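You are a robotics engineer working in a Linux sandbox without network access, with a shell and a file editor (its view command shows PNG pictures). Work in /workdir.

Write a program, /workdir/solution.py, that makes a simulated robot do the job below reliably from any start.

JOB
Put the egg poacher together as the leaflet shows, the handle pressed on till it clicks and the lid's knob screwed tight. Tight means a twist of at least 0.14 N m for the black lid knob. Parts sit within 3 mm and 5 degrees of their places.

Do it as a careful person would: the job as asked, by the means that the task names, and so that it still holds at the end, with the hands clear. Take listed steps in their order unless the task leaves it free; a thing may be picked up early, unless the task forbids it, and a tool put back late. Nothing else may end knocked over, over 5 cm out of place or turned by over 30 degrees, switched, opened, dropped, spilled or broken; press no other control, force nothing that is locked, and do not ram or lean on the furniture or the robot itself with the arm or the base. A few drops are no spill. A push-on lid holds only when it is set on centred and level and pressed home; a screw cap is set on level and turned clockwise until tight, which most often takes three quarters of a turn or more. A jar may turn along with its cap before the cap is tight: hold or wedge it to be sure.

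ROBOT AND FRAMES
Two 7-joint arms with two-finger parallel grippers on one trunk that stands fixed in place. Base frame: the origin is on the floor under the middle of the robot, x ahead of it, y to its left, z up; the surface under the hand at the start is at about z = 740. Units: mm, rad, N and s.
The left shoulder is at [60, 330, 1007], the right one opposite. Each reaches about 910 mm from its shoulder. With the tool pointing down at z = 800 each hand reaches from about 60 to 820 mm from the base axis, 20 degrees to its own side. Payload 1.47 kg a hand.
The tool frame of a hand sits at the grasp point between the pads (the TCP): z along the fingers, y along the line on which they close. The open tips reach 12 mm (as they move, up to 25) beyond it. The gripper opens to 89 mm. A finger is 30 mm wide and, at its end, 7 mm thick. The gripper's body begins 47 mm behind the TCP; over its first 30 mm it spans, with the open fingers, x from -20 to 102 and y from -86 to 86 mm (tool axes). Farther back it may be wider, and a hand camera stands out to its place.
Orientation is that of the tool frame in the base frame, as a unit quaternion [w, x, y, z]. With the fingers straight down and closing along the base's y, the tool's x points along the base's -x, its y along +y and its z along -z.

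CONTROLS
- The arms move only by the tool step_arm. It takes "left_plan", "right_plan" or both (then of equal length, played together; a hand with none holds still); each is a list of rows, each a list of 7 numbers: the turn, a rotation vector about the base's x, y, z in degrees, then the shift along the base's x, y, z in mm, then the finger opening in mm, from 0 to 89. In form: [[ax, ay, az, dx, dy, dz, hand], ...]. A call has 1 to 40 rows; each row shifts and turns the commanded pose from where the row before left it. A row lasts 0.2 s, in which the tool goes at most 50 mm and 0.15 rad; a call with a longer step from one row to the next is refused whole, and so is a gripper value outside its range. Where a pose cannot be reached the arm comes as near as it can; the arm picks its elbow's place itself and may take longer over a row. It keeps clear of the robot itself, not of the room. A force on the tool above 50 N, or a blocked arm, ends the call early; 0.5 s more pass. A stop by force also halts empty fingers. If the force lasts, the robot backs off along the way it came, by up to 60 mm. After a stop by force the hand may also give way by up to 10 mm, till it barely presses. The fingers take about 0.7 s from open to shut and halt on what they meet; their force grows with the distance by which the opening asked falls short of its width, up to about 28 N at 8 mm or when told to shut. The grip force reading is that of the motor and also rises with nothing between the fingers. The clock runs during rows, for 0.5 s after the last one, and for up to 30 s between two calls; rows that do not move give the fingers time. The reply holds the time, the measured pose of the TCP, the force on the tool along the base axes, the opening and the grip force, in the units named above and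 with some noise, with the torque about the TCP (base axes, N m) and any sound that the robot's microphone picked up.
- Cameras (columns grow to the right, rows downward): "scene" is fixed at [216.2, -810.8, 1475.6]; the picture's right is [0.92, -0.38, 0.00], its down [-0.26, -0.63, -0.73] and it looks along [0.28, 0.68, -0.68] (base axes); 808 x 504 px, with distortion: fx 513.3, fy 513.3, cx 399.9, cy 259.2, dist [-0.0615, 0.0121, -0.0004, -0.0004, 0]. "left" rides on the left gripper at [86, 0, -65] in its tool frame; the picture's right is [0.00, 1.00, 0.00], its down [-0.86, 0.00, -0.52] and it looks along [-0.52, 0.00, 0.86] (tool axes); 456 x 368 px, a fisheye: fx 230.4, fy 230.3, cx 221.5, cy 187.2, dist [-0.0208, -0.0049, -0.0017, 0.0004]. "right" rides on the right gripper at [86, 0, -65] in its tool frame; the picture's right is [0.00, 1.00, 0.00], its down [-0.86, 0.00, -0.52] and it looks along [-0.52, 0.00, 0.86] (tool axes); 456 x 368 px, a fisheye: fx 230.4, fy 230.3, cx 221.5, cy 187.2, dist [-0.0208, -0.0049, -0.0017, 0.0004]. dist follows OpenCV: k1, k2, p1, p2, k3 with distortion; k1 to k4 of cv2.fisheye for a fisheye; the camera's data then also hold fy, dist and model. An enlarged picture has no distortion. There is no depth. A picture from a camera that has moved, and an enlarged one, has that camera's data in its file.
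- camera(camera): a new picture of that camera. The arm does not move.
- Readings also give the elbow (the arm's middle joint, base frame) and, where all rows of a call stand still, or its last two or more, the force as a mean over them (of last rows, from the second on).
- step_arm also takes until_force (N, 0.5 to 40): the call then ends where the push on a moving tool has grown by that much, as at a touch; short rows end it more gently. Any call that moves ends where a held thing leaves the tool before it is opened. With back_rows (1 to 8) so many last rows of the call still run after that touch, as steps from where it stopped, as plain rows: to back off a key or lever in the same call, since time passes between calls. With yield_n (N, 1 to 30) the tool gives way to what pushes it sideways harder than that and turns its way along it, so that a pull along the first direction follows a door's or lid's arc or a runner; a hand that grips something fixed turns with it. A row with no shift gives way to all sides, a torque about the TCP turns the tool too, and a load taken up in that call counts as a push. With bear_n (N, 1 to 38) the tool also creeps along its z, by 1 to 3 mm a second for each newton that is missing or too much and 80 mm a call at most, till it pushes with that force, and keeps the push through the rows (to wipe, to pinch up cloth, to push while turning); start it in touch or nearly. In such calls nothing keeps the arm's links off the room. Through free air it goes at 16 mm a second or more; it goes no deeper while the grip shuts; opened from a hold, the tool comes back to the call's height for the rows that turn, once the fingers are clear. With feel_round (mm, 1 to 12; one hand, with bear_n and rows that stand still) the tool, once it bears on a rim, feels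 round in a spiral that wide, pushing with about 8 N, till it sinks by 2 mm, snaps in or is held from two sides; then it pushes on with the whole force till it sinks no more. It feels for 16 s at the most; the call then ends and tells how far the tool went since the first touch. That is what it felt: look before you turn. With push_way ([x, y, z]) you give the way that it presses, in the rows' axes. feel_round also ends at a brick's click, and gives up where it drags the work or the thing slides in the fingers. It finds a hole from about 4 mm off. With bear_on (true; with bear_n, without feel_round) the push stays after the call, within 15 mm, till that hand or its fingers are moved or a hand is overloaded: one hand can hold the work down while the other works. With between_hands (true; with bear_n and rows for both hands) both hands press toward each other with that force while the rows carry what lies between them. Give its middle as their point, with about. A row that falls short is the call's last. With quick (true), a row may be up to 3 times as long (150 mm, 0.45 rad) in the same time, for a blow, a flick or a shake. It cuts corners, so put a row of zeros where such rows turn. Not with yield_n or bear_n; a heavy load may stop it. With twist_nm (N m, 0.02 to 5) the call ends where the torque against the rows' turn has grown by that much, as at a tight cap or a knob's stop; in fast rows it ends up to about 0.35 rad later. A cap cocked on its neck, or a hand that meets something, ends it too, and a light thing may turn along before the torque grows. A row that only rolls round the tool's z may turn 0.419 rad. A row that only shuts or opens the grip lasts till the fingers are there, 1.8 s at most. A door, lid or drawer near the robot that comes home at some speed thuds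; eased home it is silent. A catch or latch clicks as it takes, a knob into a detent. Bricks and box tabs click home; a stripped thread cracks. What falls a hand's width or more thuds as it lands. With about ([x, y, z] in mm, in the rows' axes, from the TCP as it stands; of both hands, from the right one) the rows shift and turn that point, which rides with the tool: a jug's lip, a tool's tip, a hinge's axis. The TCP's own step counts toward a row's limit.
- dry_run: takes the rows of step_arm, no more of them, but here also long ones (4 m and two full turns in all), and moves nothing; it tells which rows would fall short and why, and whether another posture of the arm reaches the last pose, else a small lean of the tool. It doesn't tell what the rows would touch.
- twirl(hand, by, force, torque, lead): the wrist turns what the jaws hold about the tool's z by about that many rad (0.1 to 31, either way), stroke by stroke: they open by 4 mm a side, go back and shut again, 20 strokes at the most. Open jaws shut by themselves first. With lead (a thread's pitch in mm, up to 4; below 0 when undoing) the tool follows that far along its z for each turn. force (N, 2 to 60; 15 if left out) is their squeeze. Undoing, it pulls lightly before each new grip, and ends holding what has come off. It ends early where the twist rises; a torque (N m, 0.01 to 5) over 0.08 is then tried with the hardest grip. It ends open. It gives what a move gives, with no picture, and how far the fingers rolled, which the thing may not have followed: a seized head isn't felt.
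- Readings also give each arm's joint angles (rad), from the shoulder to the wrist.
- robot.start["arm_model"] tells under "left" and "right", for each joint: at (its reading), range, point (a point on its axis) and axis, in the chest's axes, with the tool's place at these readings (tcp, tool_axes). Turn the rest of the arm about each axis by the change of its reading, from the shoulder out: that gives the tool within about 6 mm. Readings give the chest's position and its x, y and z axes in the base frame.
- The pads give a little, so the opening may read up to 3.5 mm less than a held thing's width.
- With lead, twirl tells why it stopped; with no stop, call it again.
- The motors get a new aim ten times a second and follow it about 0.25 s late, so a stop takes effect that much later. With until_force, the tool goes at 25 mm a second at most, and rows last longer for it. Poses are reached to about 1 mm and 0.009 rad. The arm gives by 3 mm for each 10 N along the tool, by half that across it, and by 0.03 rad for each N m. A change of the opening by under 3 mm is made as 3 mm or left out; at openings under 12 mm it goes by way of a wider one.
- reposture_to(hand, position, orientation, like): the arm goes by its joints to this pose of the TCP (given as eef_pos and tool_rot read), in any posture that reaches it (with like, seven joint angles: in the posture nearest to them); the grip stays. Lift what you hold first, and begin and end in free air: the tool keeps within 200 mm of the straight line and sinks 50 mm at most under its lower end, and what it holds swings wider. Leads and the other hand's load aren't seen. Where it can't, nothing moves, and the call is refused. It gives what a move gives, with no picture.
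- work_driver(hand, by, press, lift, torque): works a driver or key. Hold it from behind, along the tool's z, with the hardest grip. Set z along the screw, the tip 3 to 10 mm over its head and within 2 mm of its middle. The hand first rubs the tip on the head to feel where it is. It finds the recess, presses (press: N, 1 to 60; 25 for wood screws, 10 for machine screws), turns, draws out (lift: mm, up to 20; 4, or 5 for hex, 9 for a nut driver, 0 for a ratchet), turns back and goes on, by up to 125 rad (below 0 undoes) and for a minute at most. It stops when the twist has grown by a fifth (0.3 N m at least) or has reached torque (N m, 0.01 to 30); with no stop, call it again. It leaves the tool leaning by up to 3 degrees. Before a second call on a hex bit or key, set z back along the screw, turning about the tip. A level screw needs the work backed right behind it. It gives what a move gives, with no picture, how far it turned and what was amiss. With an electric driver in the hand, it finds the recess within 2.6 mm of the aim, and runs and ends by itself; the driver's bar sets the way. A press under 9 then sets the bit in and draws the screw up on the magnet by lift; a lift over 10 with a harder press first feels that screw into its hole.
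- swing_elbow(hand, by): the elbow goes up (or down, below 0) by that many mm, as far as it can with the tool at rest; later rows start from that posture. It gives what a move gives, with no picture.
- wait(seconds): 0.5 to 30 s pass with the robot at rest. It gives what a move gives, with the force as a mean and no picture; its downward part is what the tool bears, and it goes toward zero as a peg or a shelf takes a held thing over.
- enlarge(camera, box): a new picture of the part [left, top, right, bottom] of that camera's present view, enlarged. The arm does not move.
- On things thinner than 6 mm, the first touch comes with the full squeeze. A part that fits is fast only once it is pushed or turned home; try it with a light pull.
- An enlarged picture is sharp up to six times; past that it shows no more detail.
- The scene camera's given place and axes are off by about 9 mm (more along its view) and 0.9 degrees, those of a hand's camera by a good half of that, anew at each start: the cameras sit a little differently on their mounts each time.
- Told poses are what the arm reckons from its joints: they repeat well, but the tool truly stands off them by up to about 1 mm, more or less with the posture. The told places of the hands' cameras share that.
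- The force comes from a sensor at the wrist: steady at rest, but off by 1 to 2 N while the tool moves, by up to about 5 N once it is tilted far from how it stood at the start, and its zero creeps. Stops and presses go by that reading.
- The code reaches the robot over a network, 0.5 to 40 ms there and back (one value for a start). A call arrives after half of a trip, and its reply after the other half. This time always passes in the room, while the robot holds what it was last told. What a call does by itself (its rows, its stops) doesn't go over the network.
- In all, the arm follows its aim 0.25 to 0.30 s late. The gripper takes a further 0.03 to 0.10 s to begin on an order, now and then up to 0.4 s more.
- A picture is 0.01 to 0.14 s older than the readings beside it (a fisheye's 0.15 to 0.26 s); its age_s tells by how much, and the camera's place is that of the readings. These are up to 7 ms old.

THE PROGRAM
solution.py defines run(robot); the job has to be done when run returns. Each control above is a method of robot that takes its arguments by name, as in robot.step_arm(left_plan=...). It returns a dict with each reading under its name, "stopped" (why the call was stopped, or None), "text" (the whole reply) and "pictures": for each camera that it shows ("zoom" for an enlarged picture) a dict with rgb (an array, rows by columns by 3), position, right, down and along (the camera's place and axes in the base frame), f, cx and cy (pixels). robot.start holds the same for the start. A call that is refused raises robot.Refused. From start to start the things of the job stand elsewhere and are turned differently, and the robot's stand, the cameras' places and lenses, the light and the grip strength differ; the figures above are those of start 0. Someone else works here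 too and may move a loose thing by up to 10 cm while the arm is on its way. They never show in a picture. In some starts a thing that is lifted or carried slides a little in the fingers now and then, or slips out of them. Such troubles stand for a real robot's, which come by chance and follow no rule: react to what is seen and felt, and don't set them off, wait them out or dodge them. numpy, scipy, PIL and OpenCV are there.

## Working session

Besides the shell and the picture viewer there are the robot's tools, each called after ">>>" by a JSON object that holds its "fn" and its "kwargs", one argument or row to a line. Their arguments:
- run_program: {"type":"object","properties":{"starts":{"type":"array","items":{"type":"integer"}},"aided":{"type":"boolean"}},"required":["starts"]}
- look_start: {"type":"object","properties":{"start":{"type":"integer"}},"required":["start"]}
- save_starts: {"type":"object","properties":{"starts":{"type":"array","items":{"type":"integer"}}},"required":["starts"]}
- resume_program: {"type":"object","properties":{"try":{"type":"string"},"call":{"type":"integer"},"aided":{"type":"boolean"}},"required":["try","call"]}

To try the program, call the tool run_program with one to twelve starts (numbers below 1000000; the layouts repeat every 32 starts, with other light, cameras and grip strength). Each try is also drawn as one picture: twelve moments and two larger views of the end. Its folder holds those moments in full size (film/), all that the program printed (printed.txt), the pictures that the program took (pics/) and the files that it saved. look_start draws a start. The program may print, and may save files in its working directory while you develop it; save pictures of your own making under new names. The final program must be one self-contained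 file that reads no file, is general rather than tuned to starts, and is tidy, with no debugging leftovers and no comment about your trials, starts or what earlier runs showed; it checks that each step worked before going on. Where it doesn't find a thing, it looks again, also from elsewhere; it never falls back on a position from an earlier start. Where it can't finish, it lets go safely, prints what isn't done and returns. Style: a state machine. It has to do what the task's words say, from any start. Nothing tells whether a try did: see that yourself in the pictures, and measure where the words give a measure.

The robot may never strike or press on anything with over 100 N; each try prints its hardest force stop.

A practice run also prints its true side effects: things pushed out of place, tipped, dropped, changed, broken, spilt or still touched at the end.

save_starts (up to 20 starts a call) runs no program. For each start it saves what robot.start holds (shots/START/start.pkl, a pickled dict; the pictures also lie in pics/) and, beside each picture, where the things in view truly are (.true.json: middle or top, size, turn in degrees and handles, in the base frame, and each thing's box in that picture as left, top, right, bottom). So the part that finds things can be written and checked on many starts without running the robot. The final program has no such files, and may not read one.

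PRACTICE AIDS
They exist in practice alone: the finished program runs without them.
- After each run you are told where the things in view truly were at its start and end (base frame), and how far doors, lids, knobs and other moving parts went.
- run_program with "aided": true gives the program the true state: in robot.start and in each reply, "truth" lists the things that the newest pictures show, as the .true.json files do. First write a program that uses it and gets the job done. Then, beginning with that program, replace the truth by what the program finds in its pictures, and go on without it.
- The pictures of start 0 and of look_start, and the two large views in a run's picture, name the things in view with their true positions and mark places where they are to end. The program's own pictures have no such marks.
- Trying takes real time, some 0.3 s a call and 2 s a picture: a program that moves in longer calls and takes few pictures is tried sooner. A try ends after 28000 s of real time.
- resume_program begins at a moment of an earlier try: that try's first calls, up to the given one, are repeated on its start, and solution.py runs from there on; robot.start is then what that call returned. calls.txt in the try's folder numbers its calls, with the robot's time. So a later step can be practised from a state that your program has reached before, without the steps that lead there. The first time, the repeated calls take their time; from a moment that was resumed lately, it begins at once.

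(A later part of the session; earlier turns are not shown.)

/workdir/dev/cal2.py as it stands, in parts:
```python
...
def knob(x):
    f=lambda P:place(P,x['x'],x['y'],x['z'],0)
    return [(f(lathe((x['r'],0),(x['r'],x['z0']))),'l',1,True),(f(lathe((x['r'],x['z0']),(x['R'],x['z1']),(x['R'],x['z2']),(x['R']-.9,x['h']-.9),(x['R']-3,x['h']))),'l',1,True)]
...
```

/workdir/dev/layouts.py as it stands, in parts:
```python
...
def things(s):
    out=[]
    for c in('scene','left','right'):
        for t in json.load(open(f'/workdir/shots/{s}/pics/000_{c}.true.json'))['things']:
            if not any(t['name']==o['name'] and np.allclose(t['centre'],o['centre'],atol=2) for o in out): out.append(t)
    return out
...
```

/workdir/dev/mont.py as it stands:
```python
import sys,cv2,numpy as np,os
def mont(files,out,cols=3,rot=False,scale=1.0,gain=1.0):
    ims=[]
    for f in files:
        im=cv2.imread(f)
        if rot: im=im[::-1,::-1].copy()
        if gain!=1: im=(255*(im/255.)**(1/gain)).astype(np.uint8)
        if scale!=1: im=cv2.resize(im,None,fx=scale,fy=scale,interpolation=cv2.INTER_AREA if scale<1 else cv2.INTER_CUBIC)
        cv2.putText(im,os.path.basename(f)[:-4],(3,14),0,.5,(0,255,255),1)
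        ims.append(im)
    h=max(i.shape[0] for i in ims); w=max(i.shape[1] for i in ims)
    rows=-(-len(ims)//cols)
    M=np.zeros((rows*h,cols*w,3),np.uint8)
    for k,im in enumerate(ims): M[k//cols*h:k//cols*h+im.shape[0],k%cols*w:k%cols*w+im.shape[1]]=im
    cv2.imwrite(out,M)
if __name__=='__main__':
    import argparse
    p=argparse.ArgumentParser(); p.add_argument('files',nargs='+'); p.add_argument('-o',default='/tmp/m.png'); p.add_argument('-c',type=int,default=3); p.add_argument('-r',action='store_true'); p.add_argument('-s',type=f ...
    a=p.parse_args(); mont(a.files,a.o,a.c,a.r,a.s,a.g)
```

```bash
cd /workdir; python3 dev/mont.py runs/012_start0/z_{rackheld,cupheld0,cupheld3,cups,lidheld,boss}.png runs/013_start0/z_knob{near,held}.png runs/005_start0/z_{lug0,pan0}.png runs/006_start0/z_{cup1,fing*}.png -c 4 -r -g 1.3 -o /tmp/m.png; ls runs/007_start0 runs/006_start0
```

```text
runs/006_start0:
calls.txt
film
film.png
pics
printed.txt
solution.py
z_cup0.json
z_cup0.png
z_cup1.json
z_cup1.png
z_cup2.json
z_cup2.png
z_cup3.json
z_cup3.png
z_cup4.json
z_cup4.png
z_cup5.json
z_cup5.png
z_fing0.json
z_fing0.png
z_fing24.json
z_fing24.png
z_fing38.json
z_fing38.png
z_fing72.json
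z_fing72.png
z_fing89.json
z_fing89.png
z_held0.json
z_held0.png
z_held1.json
z_held1.png
z_lid0.json
z_lid0.png
z_lid1.json
z_lid1.png
z_lid2.json
z_lid2.png
z_lid3.json
z_lid3.png
z_lid4.json
z_lid4.png
z_lid5.json
z_lid5.png
z_lid6.json
z_lid6.png
z_lid7.json
z_lid7.png
z_lid8.json
z_lid8.png
z_lid9.json
z_lid9.png
z_stud4.json
z_stud4.png
z_stud5.json
z_stud5.png
z_stud6.json
z_stud6.png
z_stud7.json
z_stud7.png
z_stud8.json
z_stud8.png
z_stud9.json
z_stud9.png
z_under0.json
z_under0.png
z_under1.json
z_under1.png

runs/007_start0:
calls.txt
film
film.png
pics
printed.txt
solution.py
z_held0.json
z_held0.png
z_held1.json
z_held1.png
z_under0.json
z_under0.png
z_under1.json
z_under1.png
```

View /tmp/m.png

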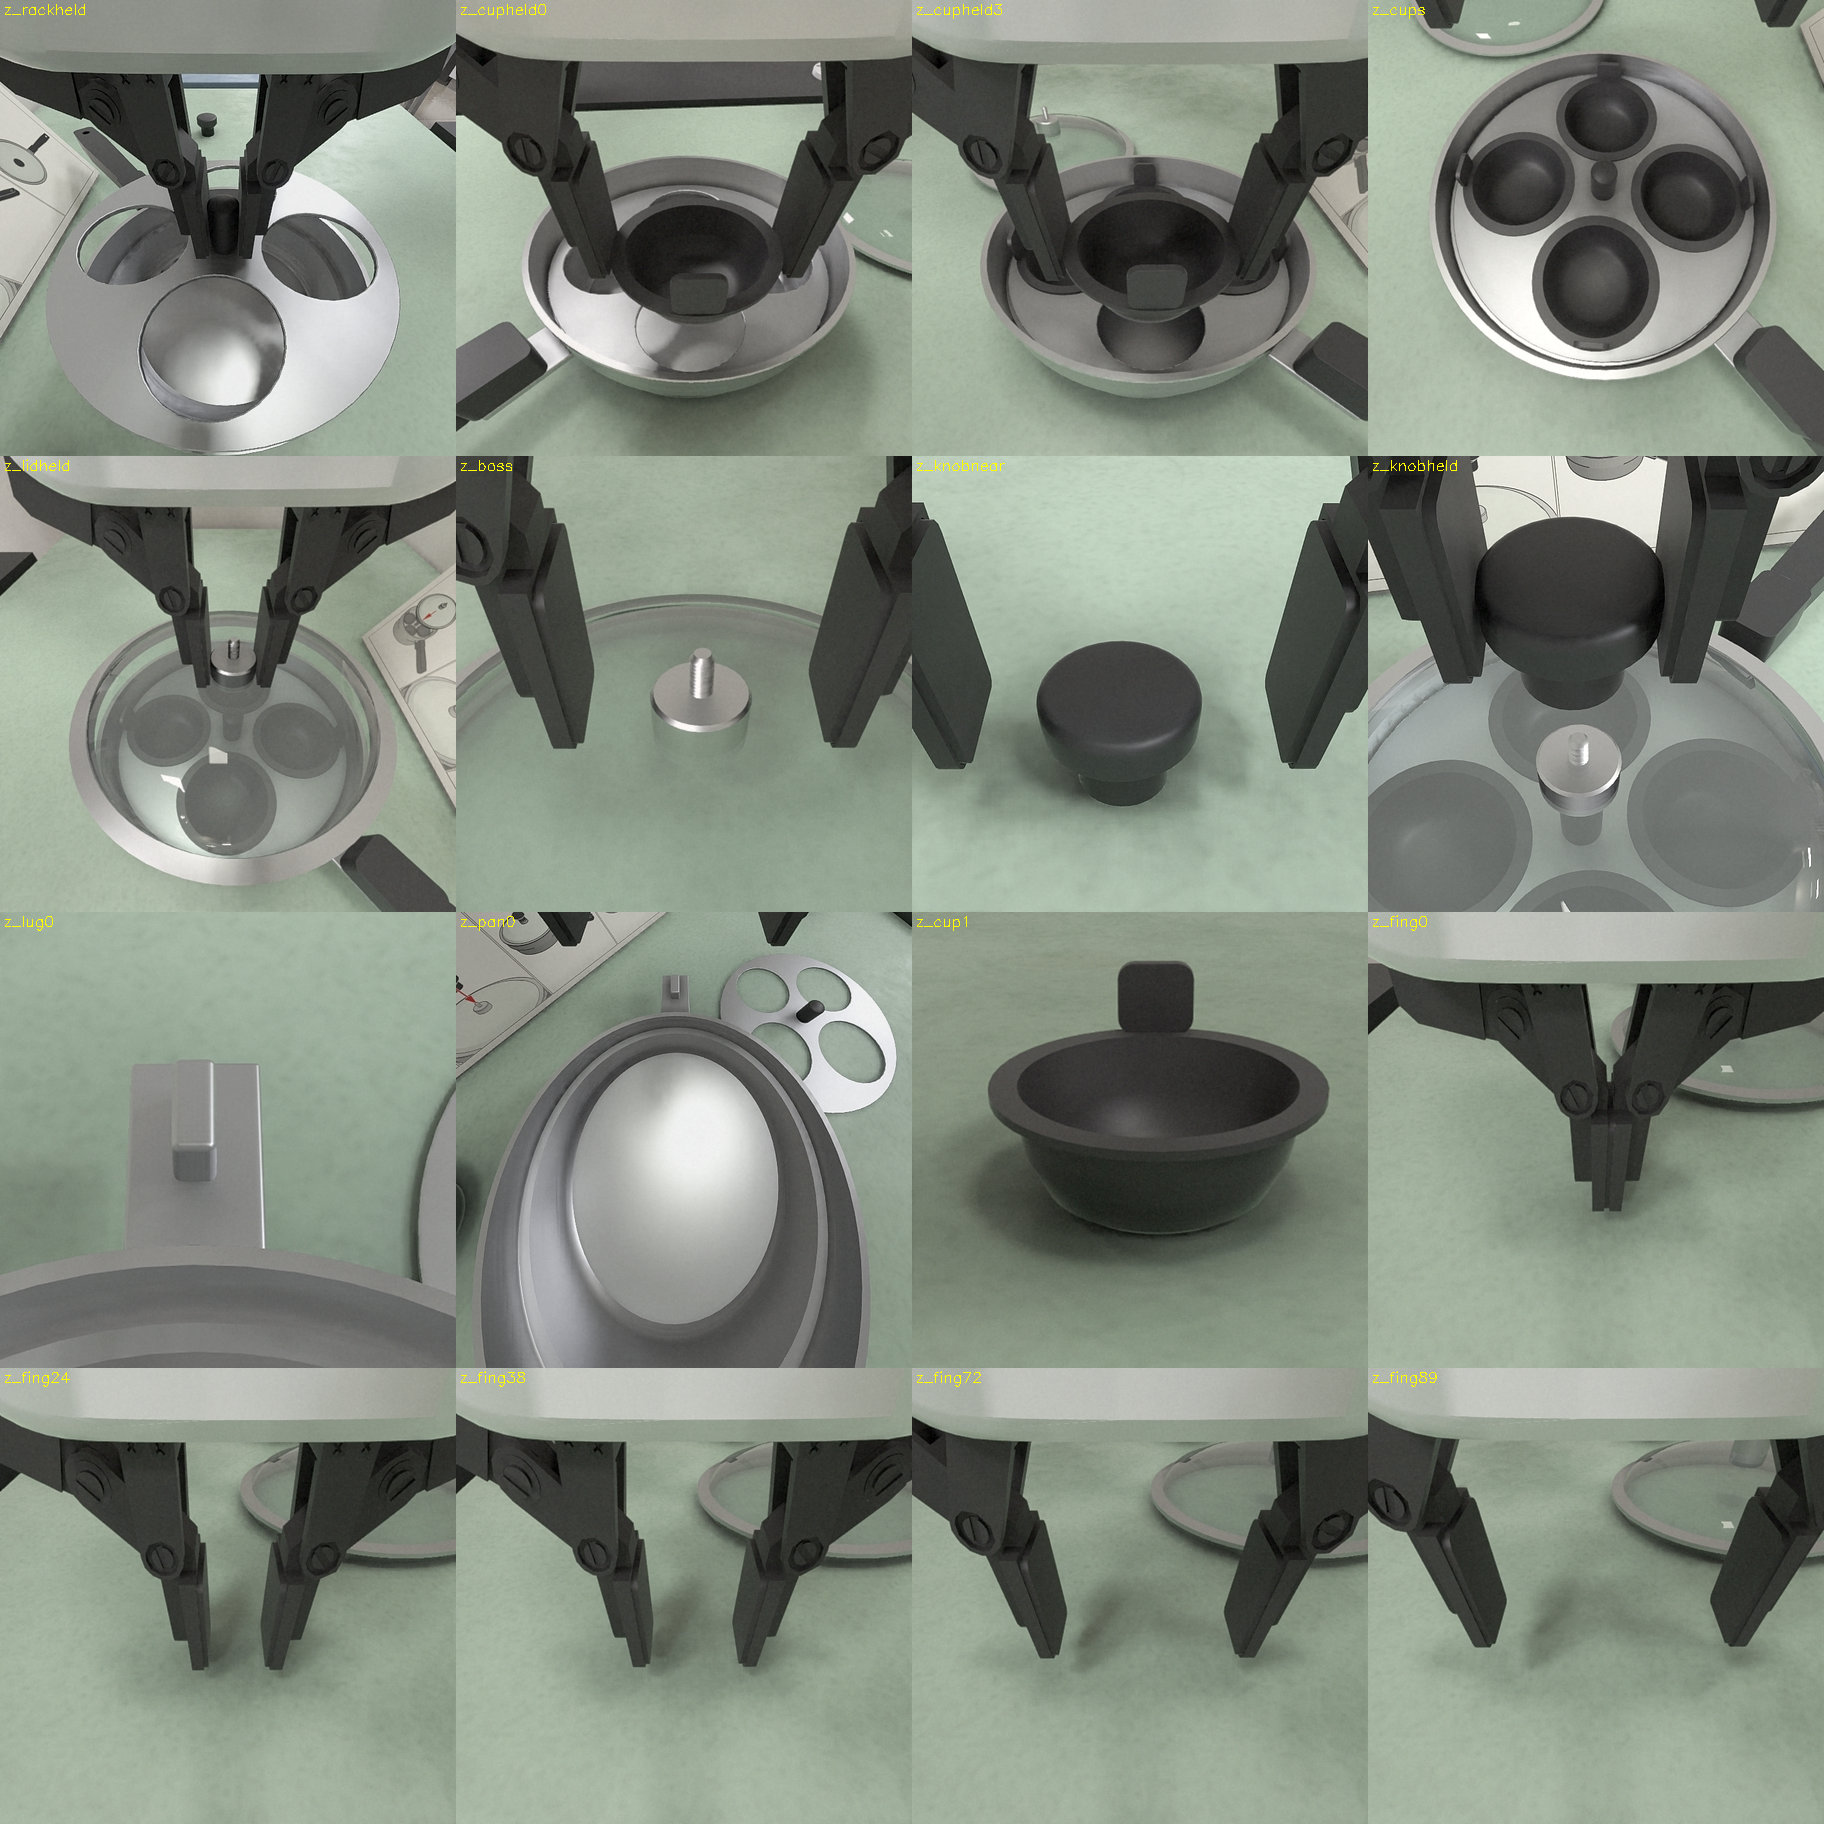

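```bash
mkdir -p /workdir/src; cd /workdir; cat > src/a_geometry.py <<'E'
"""Puts the egg poacher together: handle, rack, four cups, lid and knob.

Lengths are in mm, angles in degrees, forces in N. A pose is a 4x4 matrix, in the base frame
unless said otherwise. Parts are found with the hand cameras: first roughly, on a map of the
table, then exactly, by fitting their outlines in close pictures.
"""
from dataclasses import dataclass
from itertools import product

import cv2
import numpy as np
from scipy.ndimage import gaussian_filter1d, map_coordinates, maximum_filter1d
from scipy.spatial.transform import Rotation


class Trouble(Exception):
    """A step did not go as it should."""


# ---------------------------------------------------------------------------------- poses

def pose_of(position=(0, 0, 0), turn=(0, 0, 0)):
    """The pose with this position and rotation vector."""
    pose = np.eye(4)
    pose[:3, :3] = cv2.Rodrigues(np.radians(np.asarray(turn, float)))[0]
    pose[:3, 3] = position
    return pose


def upright(x=0, y=0, z=0, yaw=0):
    return pose_of((x, y, z), (0, 0, yaw))


def shifted(pose, x=0, y=0, z=0):
    return pose_of((x, y, z)) @ pose


def apply(pose, points):
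    return np.asarray(points, float) @ pose[:3, :3].T + pose[:3, 3]


def inverse(pose):
    return np.linalg.inv(pose)


def yaw_of(pose):
    return np.degrees(np.arctan2(pose[1, 0], pose[0, 0]))


def tilt_of(pose):
    return np.degrees(np.arccos(np.clip(abs(pose[2, 2]), 0, 1)))


def turn_between(start, goal):
    return Rotation.from_matrix(goal[:3, :3] @ start[:3, :3].T).as_rotvec(degrees=True)


def apart(a, b):
    """The distance and the angle between two poses."""
    return np.linalg.norm(a[:3, 3] - b[:3, 3]), np.linalg.norm(turn_between(a, b))


def heading(angle):
    return np.array([np.cos(np.radians(angle)), np.sin(np.radians(angle))])


def bearing(vector):
    return np.degrees(np.arctan2(vector[1], vector[0]))


def wrap(angle, period=360):
    return (angle + period / 2) % period - period / 2


# --------------------------------------------------------------------------------- shapes

@dataclass
class Solid:
    """A convex piece of a part, and how its outline shows in a picture."""
    points: np.ndarray
    channel: str        # "light" or "green"
    sign: int           # 1 if the channel is higher outside, -1 if inside, 0 if either
    layer: int = 0      # it hides the outlines of its own layer and of lower ones
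    opaque: bool = True

    def moved(self, pose, layer):
        return Solid(apply(pose, self.points), self.channel, self.sign, layer, self.opaque)


def lathe(*profile, centre=(0, 0), count=72):
    """Points on rings, each given as (radius, height)."""
    x, y = heading(np.arange(count) * 360 / count)
    return np.vstack([np.column_stack([centre[0] + r * x, centre[1] + r * y, np.full(count, z)])
                      for r, z in profile])


def bar(ends, widths, heights, corners=(0, 0)):
    """Points on a bar along x, with a width and a corner radius at each end."""
    points = []
    for x, width, radius, way in zip(ends, widths, corners, (-1, 1)):
        for (c, s), side, z in product(heading(np.linspace(0, 90, 5)).T, (-1, 1), heights):
            points.append((x + way * radius * (c - 1), side * (width / 2 + radius * (s - 1)), z))
    return np.array(points)


@dataclass
class Kind:
    """A kind of part. Its origin lies at its foot; x points along its bracket, tail or tab."""
    name: str
    solids: list
    blocks: list        # the room it takes: (from x, to x, radius, top)
    symmetry: float     # the turn after which it looks the same; 0 if it is round
    width: float = 0    # between the fingers
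    grip_z: float = 0   # height at which the fingers hold it
    tip_z: float = 0    # height of the fingertips then
    opening: float = 0  # of the fingers before and after the grip


PAN_RADIUS, PAN_RIM, PAN_FLOOR = 101.5, 64, 4.5
LUG_RADIUS, BRACKET_TOP, LUG_TOP = 130.3, 50, 62.5
HANDLE_TOP, HOLE_CIRCLE, LID_BOSS = 18, 54.1, 42
RACK_SEAT, CUP_SEAT, LID_SEAT = 41, 20, 57
HOLE_BEARINGS = (45, 135, 225, 315)

PAN = Kind("pan", [
    Solid(lathe((PAN_RADIUS, PAN_RIM), count=144), "green", 1, layer=1),
    Solid(bar((97, 148.3), (26, 26), [BRACKET_TOP - 0.3]), "green", 1),
], [(0, 0, PAN_RADIUS, PAN_RIM), (100, 136, 14, LUG_TOP)], 360)
LUG = Solid(bar((120.3, 140.3), (8, 8), [LUG_TOP - 0.3], (1, 1)), "light", 0, layer=1)

HANDLE = Kind("handle", [
    Solid(bar((-17.95, 22.05), (26, 26), (0, HANDLE_TOP), (5, 5)), "light", 1),
    Solid(bar((20, 110.6), (21, 28), (0, HANDLE_TOP)), "light", 1),
    Solid(bar((110.6, 155.4), (28, 24.5), (0, HANDLE_TOP), (0, 5)), "light", 1),
], [(-6, 143, 15, HANDLE_TOP)], 360, width=26, grip_z=10, tip_z=3.5, opening=56)

RACK = Kind("rack", [
    Solid(lathe((94.6, 2), count=144), "green", 1, opaque=False),
    *[Solid(lathe((32.3, 2), centre=HOLE_CIRCLE * heading(a)), "green", -1, opaque=False)
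      for a in HOLE_BEARINGS],
    Solid(lathe((8, 2), (8, 30), (6, 32), count=36), "light", 1, layer=1),
], [(0, 0, 94.6, 2), (0, 0, 8, 32)], 90, width=16, grip_z=18, tip_z=6, opening=46)

CUP = Kind("cup", [
    Solid(lathe((36, 25), (36, 27)), "light", 1),
    Solid(lathe((19, 0.5), (22.8, 3), (26.8, 9), (30.15, 17), (31.5, 25)), "light", 1),
    Solid(np.array([(x, side * y, z) for x in (32.5, 35) for side in (-1, 1)
                    for y, z in ((9, 27), (9, 40.3), (8.1, 42.4), (6, 43.3))]), "light", 1),
], [(0, 0, 36, 43.3)], 360, width=72, grip_z=26, tip_z=18, opening=89)

LID = Kind("lid", [
    Solid(lathe((102.1, 10.3), count=144), "green", 1, opaque=False),
    Solid(lathe((12.5, LID_BOSS), count=48), "green", 1, opaque=False),
], [(0, 0, 102.1, 12), (0, 0, 60, 30), (0, 0, 13, 53.5)], 0,
    width=26, grip_z=37, tip_z=31.5, opening=56)

KNOB = Kind("knob", [
    Solid(lathe((12.5, 0), (12.5, 12), count=48), "light", 1),
    Solid(lathe((12.5, 12), (19, 18), (19, 25.6), (18.1, 27.1), (16, 28), count=48), "light", 1),
], [(0, 0, 19, 28)], 0, width=38, grip_z=22, tip_z=12, opening=66)

LEAFLET_HALF, LEAFLET_LEAN, LEAFLET_TOP, LEAFLET_DEPTH = 215, 32, 270, 190


def fingertip(opening):
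    """How far the fingertips reach beyond the TCP; they swing on 55 mm links."""
    return np.sqrt(55 ** 2 - (opening / 2 - 9.035) ** 2) - 29.74


def gripper_boxes(opening):
    """The gripper as boxes in the tool frame: ((x, x), (y, y), (z, z))."""
    tip, inner = fingertip(opening), opening / 2
    boxes = [((-20, 20), (-55, 55), (-77, -47))]
    for side in (-1, 1):
        boxes += [((-15, 15), (side * inner, side * (inner + 7)), (tip - 15, tip)),
                  ((-16, 16), (side * inner, side * (inner + 14)), (tip - 55, tip - 15)),
                  ((-19, 19), (side * inner, side * (inner + 26)), (-50, tip - 36)),
                  ((-19, 19), (side * inner / 2, side * min(inner + 48, 86)), (-70, tip - 53))]
    return boxes


def gripper_points(opening):
    """Points all over the gripper, its camera and the wrist, in the tool frame."""
    boxes = gripper_boxes(opening) + [((66, 104), (-22, 22), (-90, -46)),
                                      ((-40, 60), (-60, 60), (-150, -85)),
                                      ((-80, 50), (-50, 50), (-250, -150))]
    return np.array([point for box in boxes for point in product(
        *[np.linspace(a, b, 2 + int(abs(b - a) // 25)) for a, b in box])])
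E
cat > src/b_vision.py <<'E'


# ------------------------------------------------------------------------------- pictures

class Camera:
    """What has been learnt about one hand's camera."""

    def __init__(self):
        self.mount = np.eye(4)      # its true pose in the frame that it is told to have
        self.table_green = None     # how green the table looks to it


class View:
    """One picture of a hand's camera, with the geometry to read it."""

    def __init__(self, picture, camera, tool, opening):
        self.camera, self.tool = camera, tool
        rgb = np.asarray(picture["rgb"], np.float32)
        self.channels = {"light": rgb.mean(2),
                         "green": rgb[..., 1] - (rgb[..., 0] + rgb[..., 2]) / 2}
        u, _, vt = np.linalg.svd(np.array([picture[k] for k in ("right", "down", "along")]).T)
        self.told = pose_of(picture["position"])
        self.told[:3, :3] = u @ vt
        self.focal = np.array([picture["f"], picture.get("fy", picture["f"])], float)
        self.centre = np.array([picture["cx"], picture["cy"]], float)
        self.fisheye = picture["dist"] if picture.get("model") == "fisheye" else None
        self.clear = np.zeros(rgb.shape[:2], np.uint8)
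        self.clear[4:-4, 4:-4] = 1
        if self.fisheye is not None:
            rows, columns = np.indices(self.clear.shape)
            self.clear[np.hypot(columns - self.centre[0], rows - self.centre[1])
                       > 1.02 * self.focal[0]] = 0
        for box in gripper_boxes(opening):
            self.hide(apply(tool, list(product(*box))), 2 if camera.mount[:3, 3].any() else 7)

    @property
    def eye(self):
        return (self.told @ self.camera.mount)[:3, 3]

    def pixels(self, points, mount=None):
        frame = self.told @ (self.camera.mount if mount is None else mount)
        local = (points - frame[:3, 3]) @ frame[:3, :3]
        if self.fisheye is None:
            scale = 1 / np.maximum(local[..., 2], 1)
        else:
            radius = np.hypot(local[..., 0], local[..., 1]) + 1e-9
            angle = np.arctan2(radius, local[..., 2])
            bend = np.polyval([*self.fisheye[::-1], 1], np.minimum(angle, 1.3) ** 2)
            scale = angle * bend / radius
        return self.centre + self.focal * local[..., :2] * scale[..., None]

    def outline(self, points, step):
        """Evenly spaced points on the outline of a convex solid, and the way it runs there."""
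        rays = points - self.eye
        middle = rays.mean(0) / np.linalg.norm(rays.mean(0))
        across = np.linalg.svd(middle[None])[2][1:]
        if np.dot(np.cross(*across), middle) < 0:
            across = across[::-1]
        flat = rays @ across.T / np.maximum(rays @ middle, 1)[:, None]
        corners = points[cv2.convexHull(flat.astype(np.float32), returnPoints=False)[:, 0]]
        sides = np.roll(corners, -1, 0) - corners
        lengths = np.linalg.norm(sides, axis=1) + 1e-9
        ends = np.cumsum(lengths)
        along = np.arange(step / 2, ends[-1], step)
        side = np.searchsorted(ends, along)
        ways = sides[side] / lengths[side, None]
        return corners[side] + ways * (along - ends[side] + lengths[side])[:, None], ways

    def silhouette(self, points, margin=0):
        """The mask of the pixels that a convex solid covers."""
        mask = np.zeros_like(self.clear)
        border = np.clip(self.pixels(self.outline(points, 1.5)[0]), -5000, 5000)
        polygon = [np.round(border * 8).astype(np.int32)]
        cv2.fillPoly(mask, polygon, 1, shift=3)
        width = 2 + 2 * margin * self.focal[0] / np.linalg.norm(points.mean(0) - self.eye)
        cv2.polylines(mask, polygon, True, 1, int(width), shift=3)
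        return mask

    def hide(self, points, margin):
        """Leaves what a convex solid covers out of all later measurements."""
        self.clear &= 1 - self.silhouette(points, margin)


def lookup(mask, pixels):
    return map_coordinates(mask, [pixels[:, 1], pixels[:, 0]], order=0) > 0


# -------------------------------------------------------------------------- outline fitting

EDGE_CONTRAST = {"light": 0.2, "green": 0.04}   # slope of a clear edge, per pixel and brightness
FAINTEST_EDGE = 0.3


class Edges:
    """Points on a part's outline in one view, and the edge strength across it at each."""

    def __init__(self, view, solids, pose, reach):
        self.view = view
        placed = [apply(pose, solid.points) for solid in solids]
        masks = [view.silhouette(points, 0.3) if solid.opaque else None
                 for solid, points in zip(solids, placed)]
        samples = []
        for index, solid in enumerate(solids):
            points, ways = view.outline(placed[index], 0.5 + np.ptp(solid.points, axis=0).max() / 50)
            free = view.clear.copy()
            for other, mask in enumerate(masks):
                if other != index and mask is not None and solids[other].layer >= solid.layer:
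                    free &= 1 - mask
            seen = lookup(free, view.pixels(points))
            samples.append((points[seen], ways[seen], np.full(seen.sum(), index)))
        points, ways, self.solid = (np.concatenate(column) for column in zip(*samples))
        self.points = apply(inverse(pose), points)
        self.pixels = view.pixels(points)
        along = view.pixels(points + 0.1 * ways) - self.pixels
        along /= np.linalg.norm(along, axis=1, keepdims=True) + 1e-12
        self.normals = np.column_stack([along[:, 1], -along[:, 0]])
        self.scale = view.focal[0] / np.linalg.norm(points - view.eye, axis=1)     # pixels a mm
        self.half = int(2 * (reach * self.scale.max(initial=0) + 1.5))
        self.strength = self.profiles(solids, along)

    def profiles(self, solids, along):
        """The edge strength along each normal, in steps of half a pixel."""
        steps = np.arange(-self.half - 6, self.half + 7) / 2
        grid = (self.pixels[:, None, None] + steps[:, None, None] * self.normals[:, None, None]
                + np.arange(-1.5, 2)[:, None] * along[:, None, None])

        def sample(channel, rows):
            return map_coordinates(self.view.channels[channel], [grid[rows, ..., 1], grid[rows, ..., 0]],
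                                   order=1, mode="nearest").mean(2)

        strength = np.zeros((len(grid), len(steps)))
        for index, solid in enumerate(solids):
            rows = self.solid == index
            level = sample("light", rows).mean(1, keepdims=True) + 20
            slope = 2 * gaussian_filter1d(sample(solid.channel, rows), 2, axis=1, order=1)
            slope /= level * EDGE_CONTRAST[solid.channel]
            strength[rows] = slope * solid.sign if solid.sign else abs(slope)
        return strength[:, 6:-6]

    def offsets(self, pose, mount=None):
        """How far each point moves along its normal if the part has this pose."""
        moved = self.view.pixels(apply(pose, self.points), mount) - self.pixels
        return (moved * self.normals).sum(1) / self.scale

    def peaks(self):
        """The offset of the strongest edge on each normal, and whether there is one."""
        best = self.strength[:, 1:-1].argmax(1) + 1
        before, top, after = (self.strength[np.arange(len(best)), best + k] for k in (-1, 0, 1))
        between = np.clip(0.5 * (before - after) / np.minimum(before - 2 * top + after, -1e-6), -1, 1)
        found = (top > FAINTEST_EDGE) & (top >= before) & (top >= after)
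        return (best + between - self.half) / 2 / self.scale, found

    def support(self, offsets, slack):
        """For each row of offsets, the sum of the edge strength within slack of them."""
        if not len(self.points):
            return np.zeros(len(offsets))
        near = maximum_filter1d(self.strength, 1 + 2 * int(2 * slack * self.scale.mean()), axis=1)
        near = np.tanh(np.maximum(near, 0) ** 2 * 2)
        index = np.clip(np.round(2 * offsets * self.scale).astype(int) + self.half, 0, 2 * self.half)
        return near[np.arange(len(self.points)), index].sum(1)


@dataclass
class Fit:
    pose: np.ndarray
    matched: int        # outline points that lie on an edge in the pictures
    visible: int

    @property
    def quality(self):
        return self.matched / max(self.visible, 20)


def nudged(pose, change, pivot):
    """The pose after a shift and a turn, given in a frame that rides with it."""
    return pose @ pivot @ pose_of(change[:3], change[3:6]) @ inverse(pivot)


def solve(misses, spread, start, tolerance):
    """Robust least squares; spread tells how far each unknown may stray from zero."""
    free = np.flatnonzero(spread)
    values = np.array(start, float)
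    for _ in range(6):
        miss = misses(values)
        slopes = np.column_stack([(misses(values + 0.01 * np.eye(len(values))[k]) - miss) / 0.01
                                  for k in free])
        weights = 1 / (1 + (miss / tolerance) ** 2) ** 2 / tolerance ** 2 / 8
        prior = 1 / np.asarray(spread, float)[free] ** 2
        values[free] -= np.linalg.solve(slopes.T @ (slopes * weights[:, None]) + np.diag(prior),
                                        slopes.T @ (miss * weights) + prior * values[free])
    return values


def sweep(views, solids, pose, ranges, pivot):
    """Tries all changes within ranges (three shifts, three turns) for the best outline."""
    free = np.flatnonzero(ranges)
    size = max(np.linalg.norm(apply(inverse(pivot), solid.points), axis=1).max() for solid in solids)
    levers = np.array([1, 1, 1, *[np.radians(size)] * 3])
    extents = np.asarray(ranges) * levers
    step = max(0.6, (np.prod(2 * extents[free]) / 5000) ** (1 / len(free)))
    counts = np.ceil(extents[free] / step).astype(int)
    changes = np.array(list(product(*[np.linspace(-ranges[k], ranges[k], 2 * count + 1)
                                      for k, count in zip(free, counts)])))
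    score = np.zeros(len(changes))
    for view in views:
        edges = Edges(view, solids, pose, np.linalg.norm(extents))
        slopes = np.array([edges.offsets(nudged(pose, np.eye(6)[k], pivot)) for k in free])
        score += edges.support(changes @ slopes, step * 0.6)
    best = np.zeros(6)
    best[free] = changes[score.argmax()]
    return best


def fit_outline(views, solids, pose, ranges, spread, pivot=np.eye(4)):
    """Fits a part's pose to the views: a sweep over ranges, then least squares on the edges."""
    change = sweep(views, solids, pose, ranges, pivot) if np.any(ranges) else np.zeros(6)
    for reach in (2.5, 1.2, 0.6):
        edges = [Edges(view, solids, nudged(pose, change, pivot), reach) for view in views]
        peaks = [each.peaks() for each in edges]

        def misses(values):
            trial = nudged(pose, values, pivot)
            return np.concatenate([(each.offsets(trial) - offset)[found]
                                   for each, (offset, found) in zip(edges, peaks)])

        change = solve(misses, spread, change, reach / 2 + 0.2)
    pose = nudged(pose, change, pivot)
    matched = sum((found & (abs(each.offsets(pose) - offset) < 0.35 + 0.8 / each.scale)).sum()
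                  for each, (offset, found) in zip(edges, peaks))
    return Fit(pose, int(matched), sum(len(each.points) for each in edges))


def fit_standing(views, kind, pose, reach, turn=0, solids=None):
    """Fits a part that stands upright at a known height."""
    spread = (20, 20, 0.5, 0, 0, 20 if kind.symmetry else 0)
    return fit_outline(views, solids or kind.solids, pose,
                       (reach, reach, 0, 0, 0, turn if kind.symmetry else 0), spread)


def best_yaw(views, solids, pose, yaws, slack, only):
    """The turn about the part's axis at which the outline of the solid `only` shows best."""
    def support(yaw):
        total = 0
        for view in views:
            edges = Edges(view, solids, pose @ upright(yaw=yaw), slack)
            edges.strength[edges.solid != only] = 0
            total += edges.support(np.zeros((1, len(edges.points))), slack)[0]
        return total
    return pose @ upright(yaw=max(yaws, key=support))


def calibrate(views, kind, pose):
    """Finds how the camera sits on its mount, from views of one part from several sides."""
    camera = views[0].camera
    fits = [fit_outline([view], kind.solids, pose, (24, 24, 12, 0, 0, 0),
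                        (30, 30, 15, 1, 1, 10 if kind.symmetry else 0)) for view in views]
    poses, mount = [each.pose for each in fits], camera.mount
    spread = [30, 30, 1, 0.1, 0.1, 10 if kind.symmetry else 0, 8, 8, 8, 1.5, 1.5, 1.5]
    values = np.zeros(12)
    for reach, tolerance in ((1.2, 20), (2.5, 1), (1.2, 0.5), (0.8, 0.4)):
        edges = [Edges(view, kind.solids, seen, reach) for view, seen in zip(views, poses)]
        peaks = [each.peaks() for each in edges]

        def misses(trial):
            part, lens = pose @ pose_of(trial[:3], trial[3:6]), mount @ pose_of(trial[6:9], trial[9:])
            return np.concatenate([(each.offsets(part, lens) - offset)[found]
                                   for each, (offset, found) in zip(edges, peaks)])

        values = solve(misses, np.multiply(spread, max(1, tolerance)), values, tolerance)
        camera.mount = mount @ pose_of(values[6:9], values[9:])
        poses = [pose @ pose_of(values[:3], values[3:6])] * len(views)
    matched = [(found & (abs(each.offsets(poses[0]) - offset) < 0.8)).mean()
               for each, (offset, found) in zip(edges, peaks)]
    return poses[0], min(matched)


# ------------------------------------------------------------------------------ table map

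CELL = 2.5
MAP_X, MAP_Y = np.meshgrid(np.arange(100, 1200, CELL), np.arange(-850, 850, CELL), indexing="ij")


class TableMap:
    """Wide views of the table, laid over each other on level planes, to find things roughly."""

    def __init__(self, views, table_z):
        self.views, self.table_z = views, table_z
        self.clear = [view.clear.copy() for view in views]
        self.layers, self.places = {}, {}
        self.features = [self.classify(view) for view in views]
        bare = (self.layer("bare", 0) > 0.6).astype(np.uint8)
        bare = cv2.morphologyEx(bare, cv2.MORPH_OPEN, np.ones((7, 7), np.uint8))
        contours = cv2.findContours(bare, cv2.RETR_EXTERNAL, cv2.CHAIN_APPROX_SIMPLE)[0]
        if not contours:
            raise Trouble("the table is not in view")
        corners = cv2.boxPoints(cv2.minAreaRect(max(contours, key=cv2.contourArea)))
        self.corners = corners[:, ::-1] * CELL + [MAP_X[0, 0], MAP_Y[0, 0]]
        self.on_table = cv2.erode(cv2.fillConvexPoly(0 * bare, corners.astype(np.int32), 1),
                                  np.ones((9, 9), np.uint8))

    def classify(self, view):
        """For each pixel, how much it looks like bare table, like a black part, like steel."""
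        light, green = (cv2.GaussianBlur(view.channels[name], (0, 0), 0.8) for name in ("light", "green"))
        green = green / (light + 10)
        pixels = self.place(view, 0)[0][::4, ::4].reshape(-1, 2)
        pixels = pixels[lookup(view.clear, pixels)].astype(int)
        greens, lights = green[pixels[:, 1], pixels[:, 0]], light[pixels[:, 1], pixels[:, 0]]
        greenest = greens > np.percentile(greens, 70)
        table_green, table_light = np.median(greens[greenest]), np.median(lights[greenest])
        dark = np.clip((0.5 - light / table_light) / 0.15, 0, 1)
        steel = np.clip((table_green - green - 0.055) / 0.06, 0, 1) * (1 - dark)
        return {"dark": dark, "steel": steel, "bare": 1 - dark - steel, "thing": dark + steel}

    def place(self, view, height):
        """Where the cells at a height lie in a view, and how well it sees them."""
        if (view, height) not in self.places:
            cells = np.dstack([MAP_X, MAP_Y, np.full_like(MAP_X, self.table_z + height)])
            rays = view.eye - cells
            weights = 1e4 * rays[..., 2] ** 2 / (rays ** 2).sum(2) ** 2
            self.places[view, height] = view.pixels(cells).astype(np.float32), weights.astype(np.float32)
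        return self.places[view, height]

    def layer(self, feature, height):
        """The mean of a feature over the views, on the plane at that height."""
        total, weight = 0, 1e-6
        for view, clear, features in zip(self.views, self.clear, self.features):
            pixels, weights = self.place(view, height)
            weights = weights * cv2.remap(clear, pixels, None, cv2.INTER_NEAREST)
            total = total + weights * cv2.remap(features[feature], pixels, None, cv2.INTER_LINEAR)
            weight = weight + weights
        return (total / weight).astype(np.float32)

    def erase(self, points, margin=5):
        """Takes a thing that has been found out of the views."""
        for view, clear in zip(self.views, self.clear):
            clear &= 1 - view.silhouette(points, margin)

    def match(self, feature, height, size, inside, outside, yaws=(0,)):
        """The best place for a pattern, and its score: the feature inside less that outside."""
        layer = self.layer(feature, height) * self.on_table
        cells = np.arange(-(size // CELL), size // CELL + 1) * CELL
        best = -1, None
        for yaw in yaws:
            (c, s), x, y = heading(yaw), cells[:, None], cells[None, :]
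            u, v = c * x + s * y, c * y - s * x
            plus, minus = inside(u, v), outside(u, v)
            score = cv2.filter2D(layer, -1, (plus / plus.sum() - minus / minus.sum()).astype(np.float32))
            cell = np.unravel_index(score.argmax(), score.shape)
            if score[cell] > best[0]:
                best = score[cell], upright(MAP_X[cell], MAP_Y[cell], self.table_z, yaw)
        return best

    def find_leaflet(self):
        """The pose of the middle of the leaflet's lower edge, x pointing into it."""
        score, pose = self.match(
            "thing", 0, 250,
            lambda u, v: (abs(u - 15) < 15) & (abs(v) < LEAFLET_HALF),
            lambda u, v: (abs(u) < 30) & (abs(v) < LEAFLET_HALF + 30) & ((u < 0) | (abs(v) > LEAFLET_HALF)),
            range(-45, 46, 3))
        if score < 0.5:
            return None
        top = LEAFLET_TOP * np.tan(np.radians(LEAFLET_LEAN))
        self.erase(apply(pose, [(x, side * LEAFLET_HALF, z) for side in (-1, 1)
                                for x, z in ((0, 0), (top, LEAFLET_TOP), (LEAFLET_DEPTH, 0))]), 8)
        return pose

    def find(self, kind):
        """The pose of the clearest part of this kind that is not found yet, or None."""
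        def ring(low, high):
            return lambda u, v: (np.hypot(u, v) >= low) & (np.hypot(u, v) <= high)

        def holes(radius):
            offset = HOLE_CIRCLE / np.sqrt(2)
            return lambda u, v: np.hypot(abs(u) - offset, abs(v) - offset) < radius

        def shaft(margin):
            return lambda u, v: (abs(u) < 86 + margin) & (abs(v) < 12 + margin)

        pattern = {
            "pan": ("thing", PAN_RIM, 120, ring(0, 100), ring(104, 118)),
            "lid": ("steel", 11, 120, ring(93, 101), lambda u, v: ring(60, 86)(u, v) | ring(107, 118)(u, v)),
            "rack": ("steel", 2, 110, lambda u, v: ring(14, 93)(u, v) & ~holes(34)(u, v),
                     lambda u, v: holes(29)(u, v) | ring(98, 108)(u, v), range(0, 90, 5)),
            "handle": ("dark", 10, 110, shaft(0), lambda u, v: shaft(16)(u, v) & ~shaft(4)(u, v), range(0, 180, 4)),
            "cup": ("dark", 24, 55, ring(0, 34), ring(39, 52)),
            "knob": ("dark", 22, 35, ring(0, 17), ring(22, 33)),
        }[kind.name]
        score, pose = self.match(*pattern)
        self.last_score = score
        if score < 0.45:
            return None
        if kind is PAN:
            pose = pose @ upright(yaw=self.bracket_yaw(pose))
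            self.erase(apply(pose, lathe((PAN_RADIUS, PAN_RIM), (85, 0))))
        if kind is HANDLE:
            pose = pose @ upright(-HANDLE_MIDDLE)
        if kind is CUP:
            self.erase(apply(pose, lathe((36, 43), (36, 25), (22, 0))))
        for solid in kind.solids:
            self.erase(apply(pose, solid.points))
        return pose

    def bracket_yaw(self, pose):
        """The way in which a narrow thing sticks out from the pan's rim."""
        layer = self.layer("thing", BRACKET_TOP)

        def mean(yaw, offsets):
            cells = apply(pose @ upright(yaw=yaw), list(product(range(112, 146, 3), offsets, [0])))
            return map_coordinates(layer, ((cells[:, :2] - [MAP_X[0, 0], MAP_Y[0, 0]]) / CELL).T, order=1).mean()

        return max(range(360), key=lambda yaw: mean(yaw, (-10, -5, 0, 5, 10)) - mean(yaw, (-22, -17, 17, 22)))


HANDLE_MIDDLE = 68.7
E
cat > dev/load.py <<'E'
import glob,types,sys
def load(upto='z'):
    src=''.join(open(f).read() for f in sorted(glob.glob('/workdir/src/*.py')) if f.split('/')[-1][0]<=upto)
    open('/tmp/core_mod.py','w').write(src); sys.path.insert(0,'/tmp')
    import importlib, core_mod; return importlib.reload(core_mod)
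E
cat > dev/t_map.py <<'E'
import pickle,time,sys,numpy as np,cv2
from load import load; from layouts import things
from scipy.spatial.transform import Rotation
C=load('b')
def tool(d,h):
    q=d[h+'_tool_rot']; T=C.pose_of(d[h+'_eef_pos']); T[:3,:3]=Rotation.from_quat([*q[1:],q[0]]).as_matrix(); return T
key={'pan':'poaching pan','lid':'poacher lid','rack':'rack','handle':'handle','cup':'poaching cup','knob':'knob'}
ims=[]
for s in map(int,sys.argv[1:]):
    d=pickle.load(open(f'/workdir/shots/{s}/start.pkl','rb')); t0=time.time()
    vs=[C.View(d['pictures'][h],C.Camera(),tool(d,h),89) for h in('left','right')]
    M=C.TableMap(vs,740); im=np.dstack([M.layer('steel',10),M.layer('bare',10)*.6,M.layer('dark',10)])
    L=M.find_leaflet(); out=f'{s} leaf {None if L is None else (L[:2,3].round(),round(C.yaw_of(L)))} tab {M.corners.round().astype(int).tolist()}\n   '; T=things(s)
    for k in (C.PAN,C.LID,C.RACK,C.HANDLE,C.CUP,C.CUP,C.CUP,C.CUP,C.KNOB):
        p=M.find(k); out+=f' {k.name} {M.last_score:.2f}'
        if p is None: out+=' NONE'; continue
        c=C.apply(p,[{'pan':23.5,'handle':68.7}.get(k.name,0),0,0])[:2]
        t=min([t for t in T if key[k.name] in t['name']],key=lambda t:np.linalg.norm(t['centre'][:2]-c))
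        out+=f' d{np.linalg.norm(t["centre"][:2]-c):.0f}'
        if k.name in('pan','rack','handle'): out+=f' a{C.wrap(C.yaw_of(p)-t["yaw"],{"pan":360,"rack":90,"handle":180}[k.name]):.0f}'
        out+=';'
    print(out,f'{time.time()-t0:.1f}s'); ims.append((im[::-1,::-1]*255).astype(np.uint8))
ims+=[ims[0]*0]*(-len(ims)%3)
cv2.imwrite('/tmp/m.png',np.vstack([np.hstack(ims[i:i+3]) for i in range(0,len(ims),3)][:3]))
E
cd dev; python3 t_map.py $(seq 0 15)
```

```text
0 leaf (array([815., -62.]), 0) tab [[201, -727], [188, 645], [1058, 654], [1072, -718]]
    pan 0.85 d3 a1; lid 0.50 d7; rack 0.83 d1 a0; handle 0.71 d3 a0; cup 0.86 d4; cup 0.85 d6; cup 0.78 d2; cup 0.62 d4; knob 0.67 d6; 1.8s
1 leaf (array([812., -38.]), 6) tab [[1049, -679], [180, -676], [186, 638], [1054, 634]]
    pan 0.79 d4 a-1; lid 0.41 NONE rack 0.60 d4 a-2; handle 0.45 NONE cup 0.80 d10; cup 0.69 d11; cup 0.63 d14; cup 0.58 d4; knob 0.77 d4; 1.6s
2 leaf (array([830., -48.]), 0) tab [[210, -766], [196, 567], [1056, 576], [1071, -757]]
    pan 0.80 d5 a-1; lid 0.50 d6; rack 0.86 d8 a1; handle 0.63 d21 a7; cup 0.90 d5; cup 0.88 d8; cup 0.85 d9; cup 0.73 d3; knob 0.67 d32; 1.6s
3 leaf (array([835.,  90.]), 0) tab [[1060, -746], [185, -736], [201, 657], [1076, 647]]
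    pan 0.75 d4 a1; lid 0.58 d7; rack 0.86 d2 a0; handle 0.82 d4 a-1; cup 0.93 d1; cup 0.88 d8; cup 0.77 d18; cup 0.73 d11; knob 0.77 d0; 1.6s
4 leaf (array([840., -15.]), 0) tab [[192, -700], [192, 645], [1048, 645], [1048, -700]]
    pan 0.71 d14 a45; lid 0.56 d4; rack 0.65 d4 a1; handle 0.71 d4 a-2; cup 0.84 d5; cup 0.77 d3; cup 0.69 d7; cup 0.19 NONE knob 0.72 d17; 1.6s
5 leaf (array([812.,  -5.]), 3) tab [[187, -742], [174, 647], [1046, 655], [1060, -734]]
    pan 0.80 d2 a2; lid 0.53 d7; rack 0.82 d2 a0; handle 0.58 d2 a1; cup 0.86 d7; cup 0.81 d8; cup 0.79 d8; cup 0.66 d15; knob 0.69 d3; 1.6s
6 leaf (array([838., -30.]), 0) tab [[192, -730], [192, 618], [1072, 618], [1072, -730]]
    pan 0.90 d4 a-2; lid 0.55 d1; rack 0.91 d8 a2; handle 0.62 d5 a1; cup 0.83 d2; cup 0.79 d2; cup 0.78 d10; cup 0.70 d22; knob 0.66 d4; 1.6s
7 leaf (array([802., -72.]), 0) tab [[1028, -740], [172, -720], [202, 589], [1059, 569]]
    pan 0.68 d8 a-0; lid 0.57 d9; rack 0.89 d6 a0; handle 0.42 NONE cup 0.89 d7; cup 0.75 d15; cup 0.73 d7; cup 0.72 d21; knob 0.46 d328; 1.6s
8 leaf (array([830.,  10.]), 3) tab [[214, -716], [201, 627], [1059, 635], [1072, -708]]
    pan 0.89 d4 a-0; lid 0.70 d1; rack 0.84 d8 a2; handle 0.79 d10 a1; cup 0.93 d1; cup 0.85 d3; cup 0.84 d2; cup 0.83 d3; knob 0.58 d3; 1.6s
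9 leaf None tab [[1108, -755], [257, -753], [260, 561], [1111, 559]]
    pan 0.79 d8 a-1; lid 0.54 d10; rack 0.85 d3 a-3; handle 0.87 d7 a-3; cup 0.88 d13; cup 0.75 d7; cup 0.73 d21; cup 0.29 NONE knob 0.55 d529; 1.6s
10 leaf (array([ 868., -158.]), -6) tab [[244, -772], [236, 577], [1099, 583], [1108, -767]]
    pan 0.87 d2 a0; lid 0.68 d2; rack 0.88 d5 a2; handle 0.88 d10 a-2; cup 0.91 d2; cup 0.84 d6; cup 0.69 d4; cup 0.33 NONE knob 0.85 d9; 1.5s
11 leaf None tab [[212, -575], [212, 725], [1090, 725], [1090, -575]]
    pan 0.84 d5 a1; lid 0.28 NONE rack 0.94 d4 a-1; handle 0.42 NONE cup 0.86 d5; cup 0.78 d11; cup 0.70 d4; cup 0.30 NONE knob 0.79 d15; 1.5s
12 leaf (array([175., 205.]), 0) tab [[168, -700], [168, 668], [1148, 668], [1148, -700]]
    pan 0.66 d14 a0; lid 0.21 NONE rack 0.92 d11 a2; handle 0.66 d202 a-26; cup 0.75 d8; cup 0.74 d7; cup 0.64 d8; cup 0.56 d372; knob 0.73 d248; 1.5s
13 leaf (array([902.,  35.]), 0) tab [[238, -675], [238, 688], [1198, 688], [1198, -675]]
    pan 0.93 d7 a0; lid 0.45 NONE rack 0.81 d6 a-3; handle 0.62 d4 a2; cup 0.86 d10; cup 0.82 d13; cup 0.82 d11; cup 0.77 d6; knob 0.63 d10; 1.6s
14 leaf (array([810., 152.]), 6) tab [[1057, -607], [202, -597], [218, 793], [1073, 784]]
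    pan 0.64 d10 a1; lid 0.65 d2; rack 0.85 d6 a-2; handle 0.53 d248 a70; cup 0.92 d3; cup 0.73 d6; cup 0.60 d5; cup 0.37 NONE knob 0.71 d6; 1.6s
15 leaf (array([825.,  42.]), -9) tab [[188, -675], [188, 685], [1095, 685], [1095, -675]]
    pan 0.78 d6 a-3; lid 0.47 d4; rack 0.82 d7 a-1; handle 0.51 d62 a0; cup 0.96 d5; cup 0.86 d7; cup 0.85 d8; cup 0.79 d14; knob 0.67 d15; 1.7s
```

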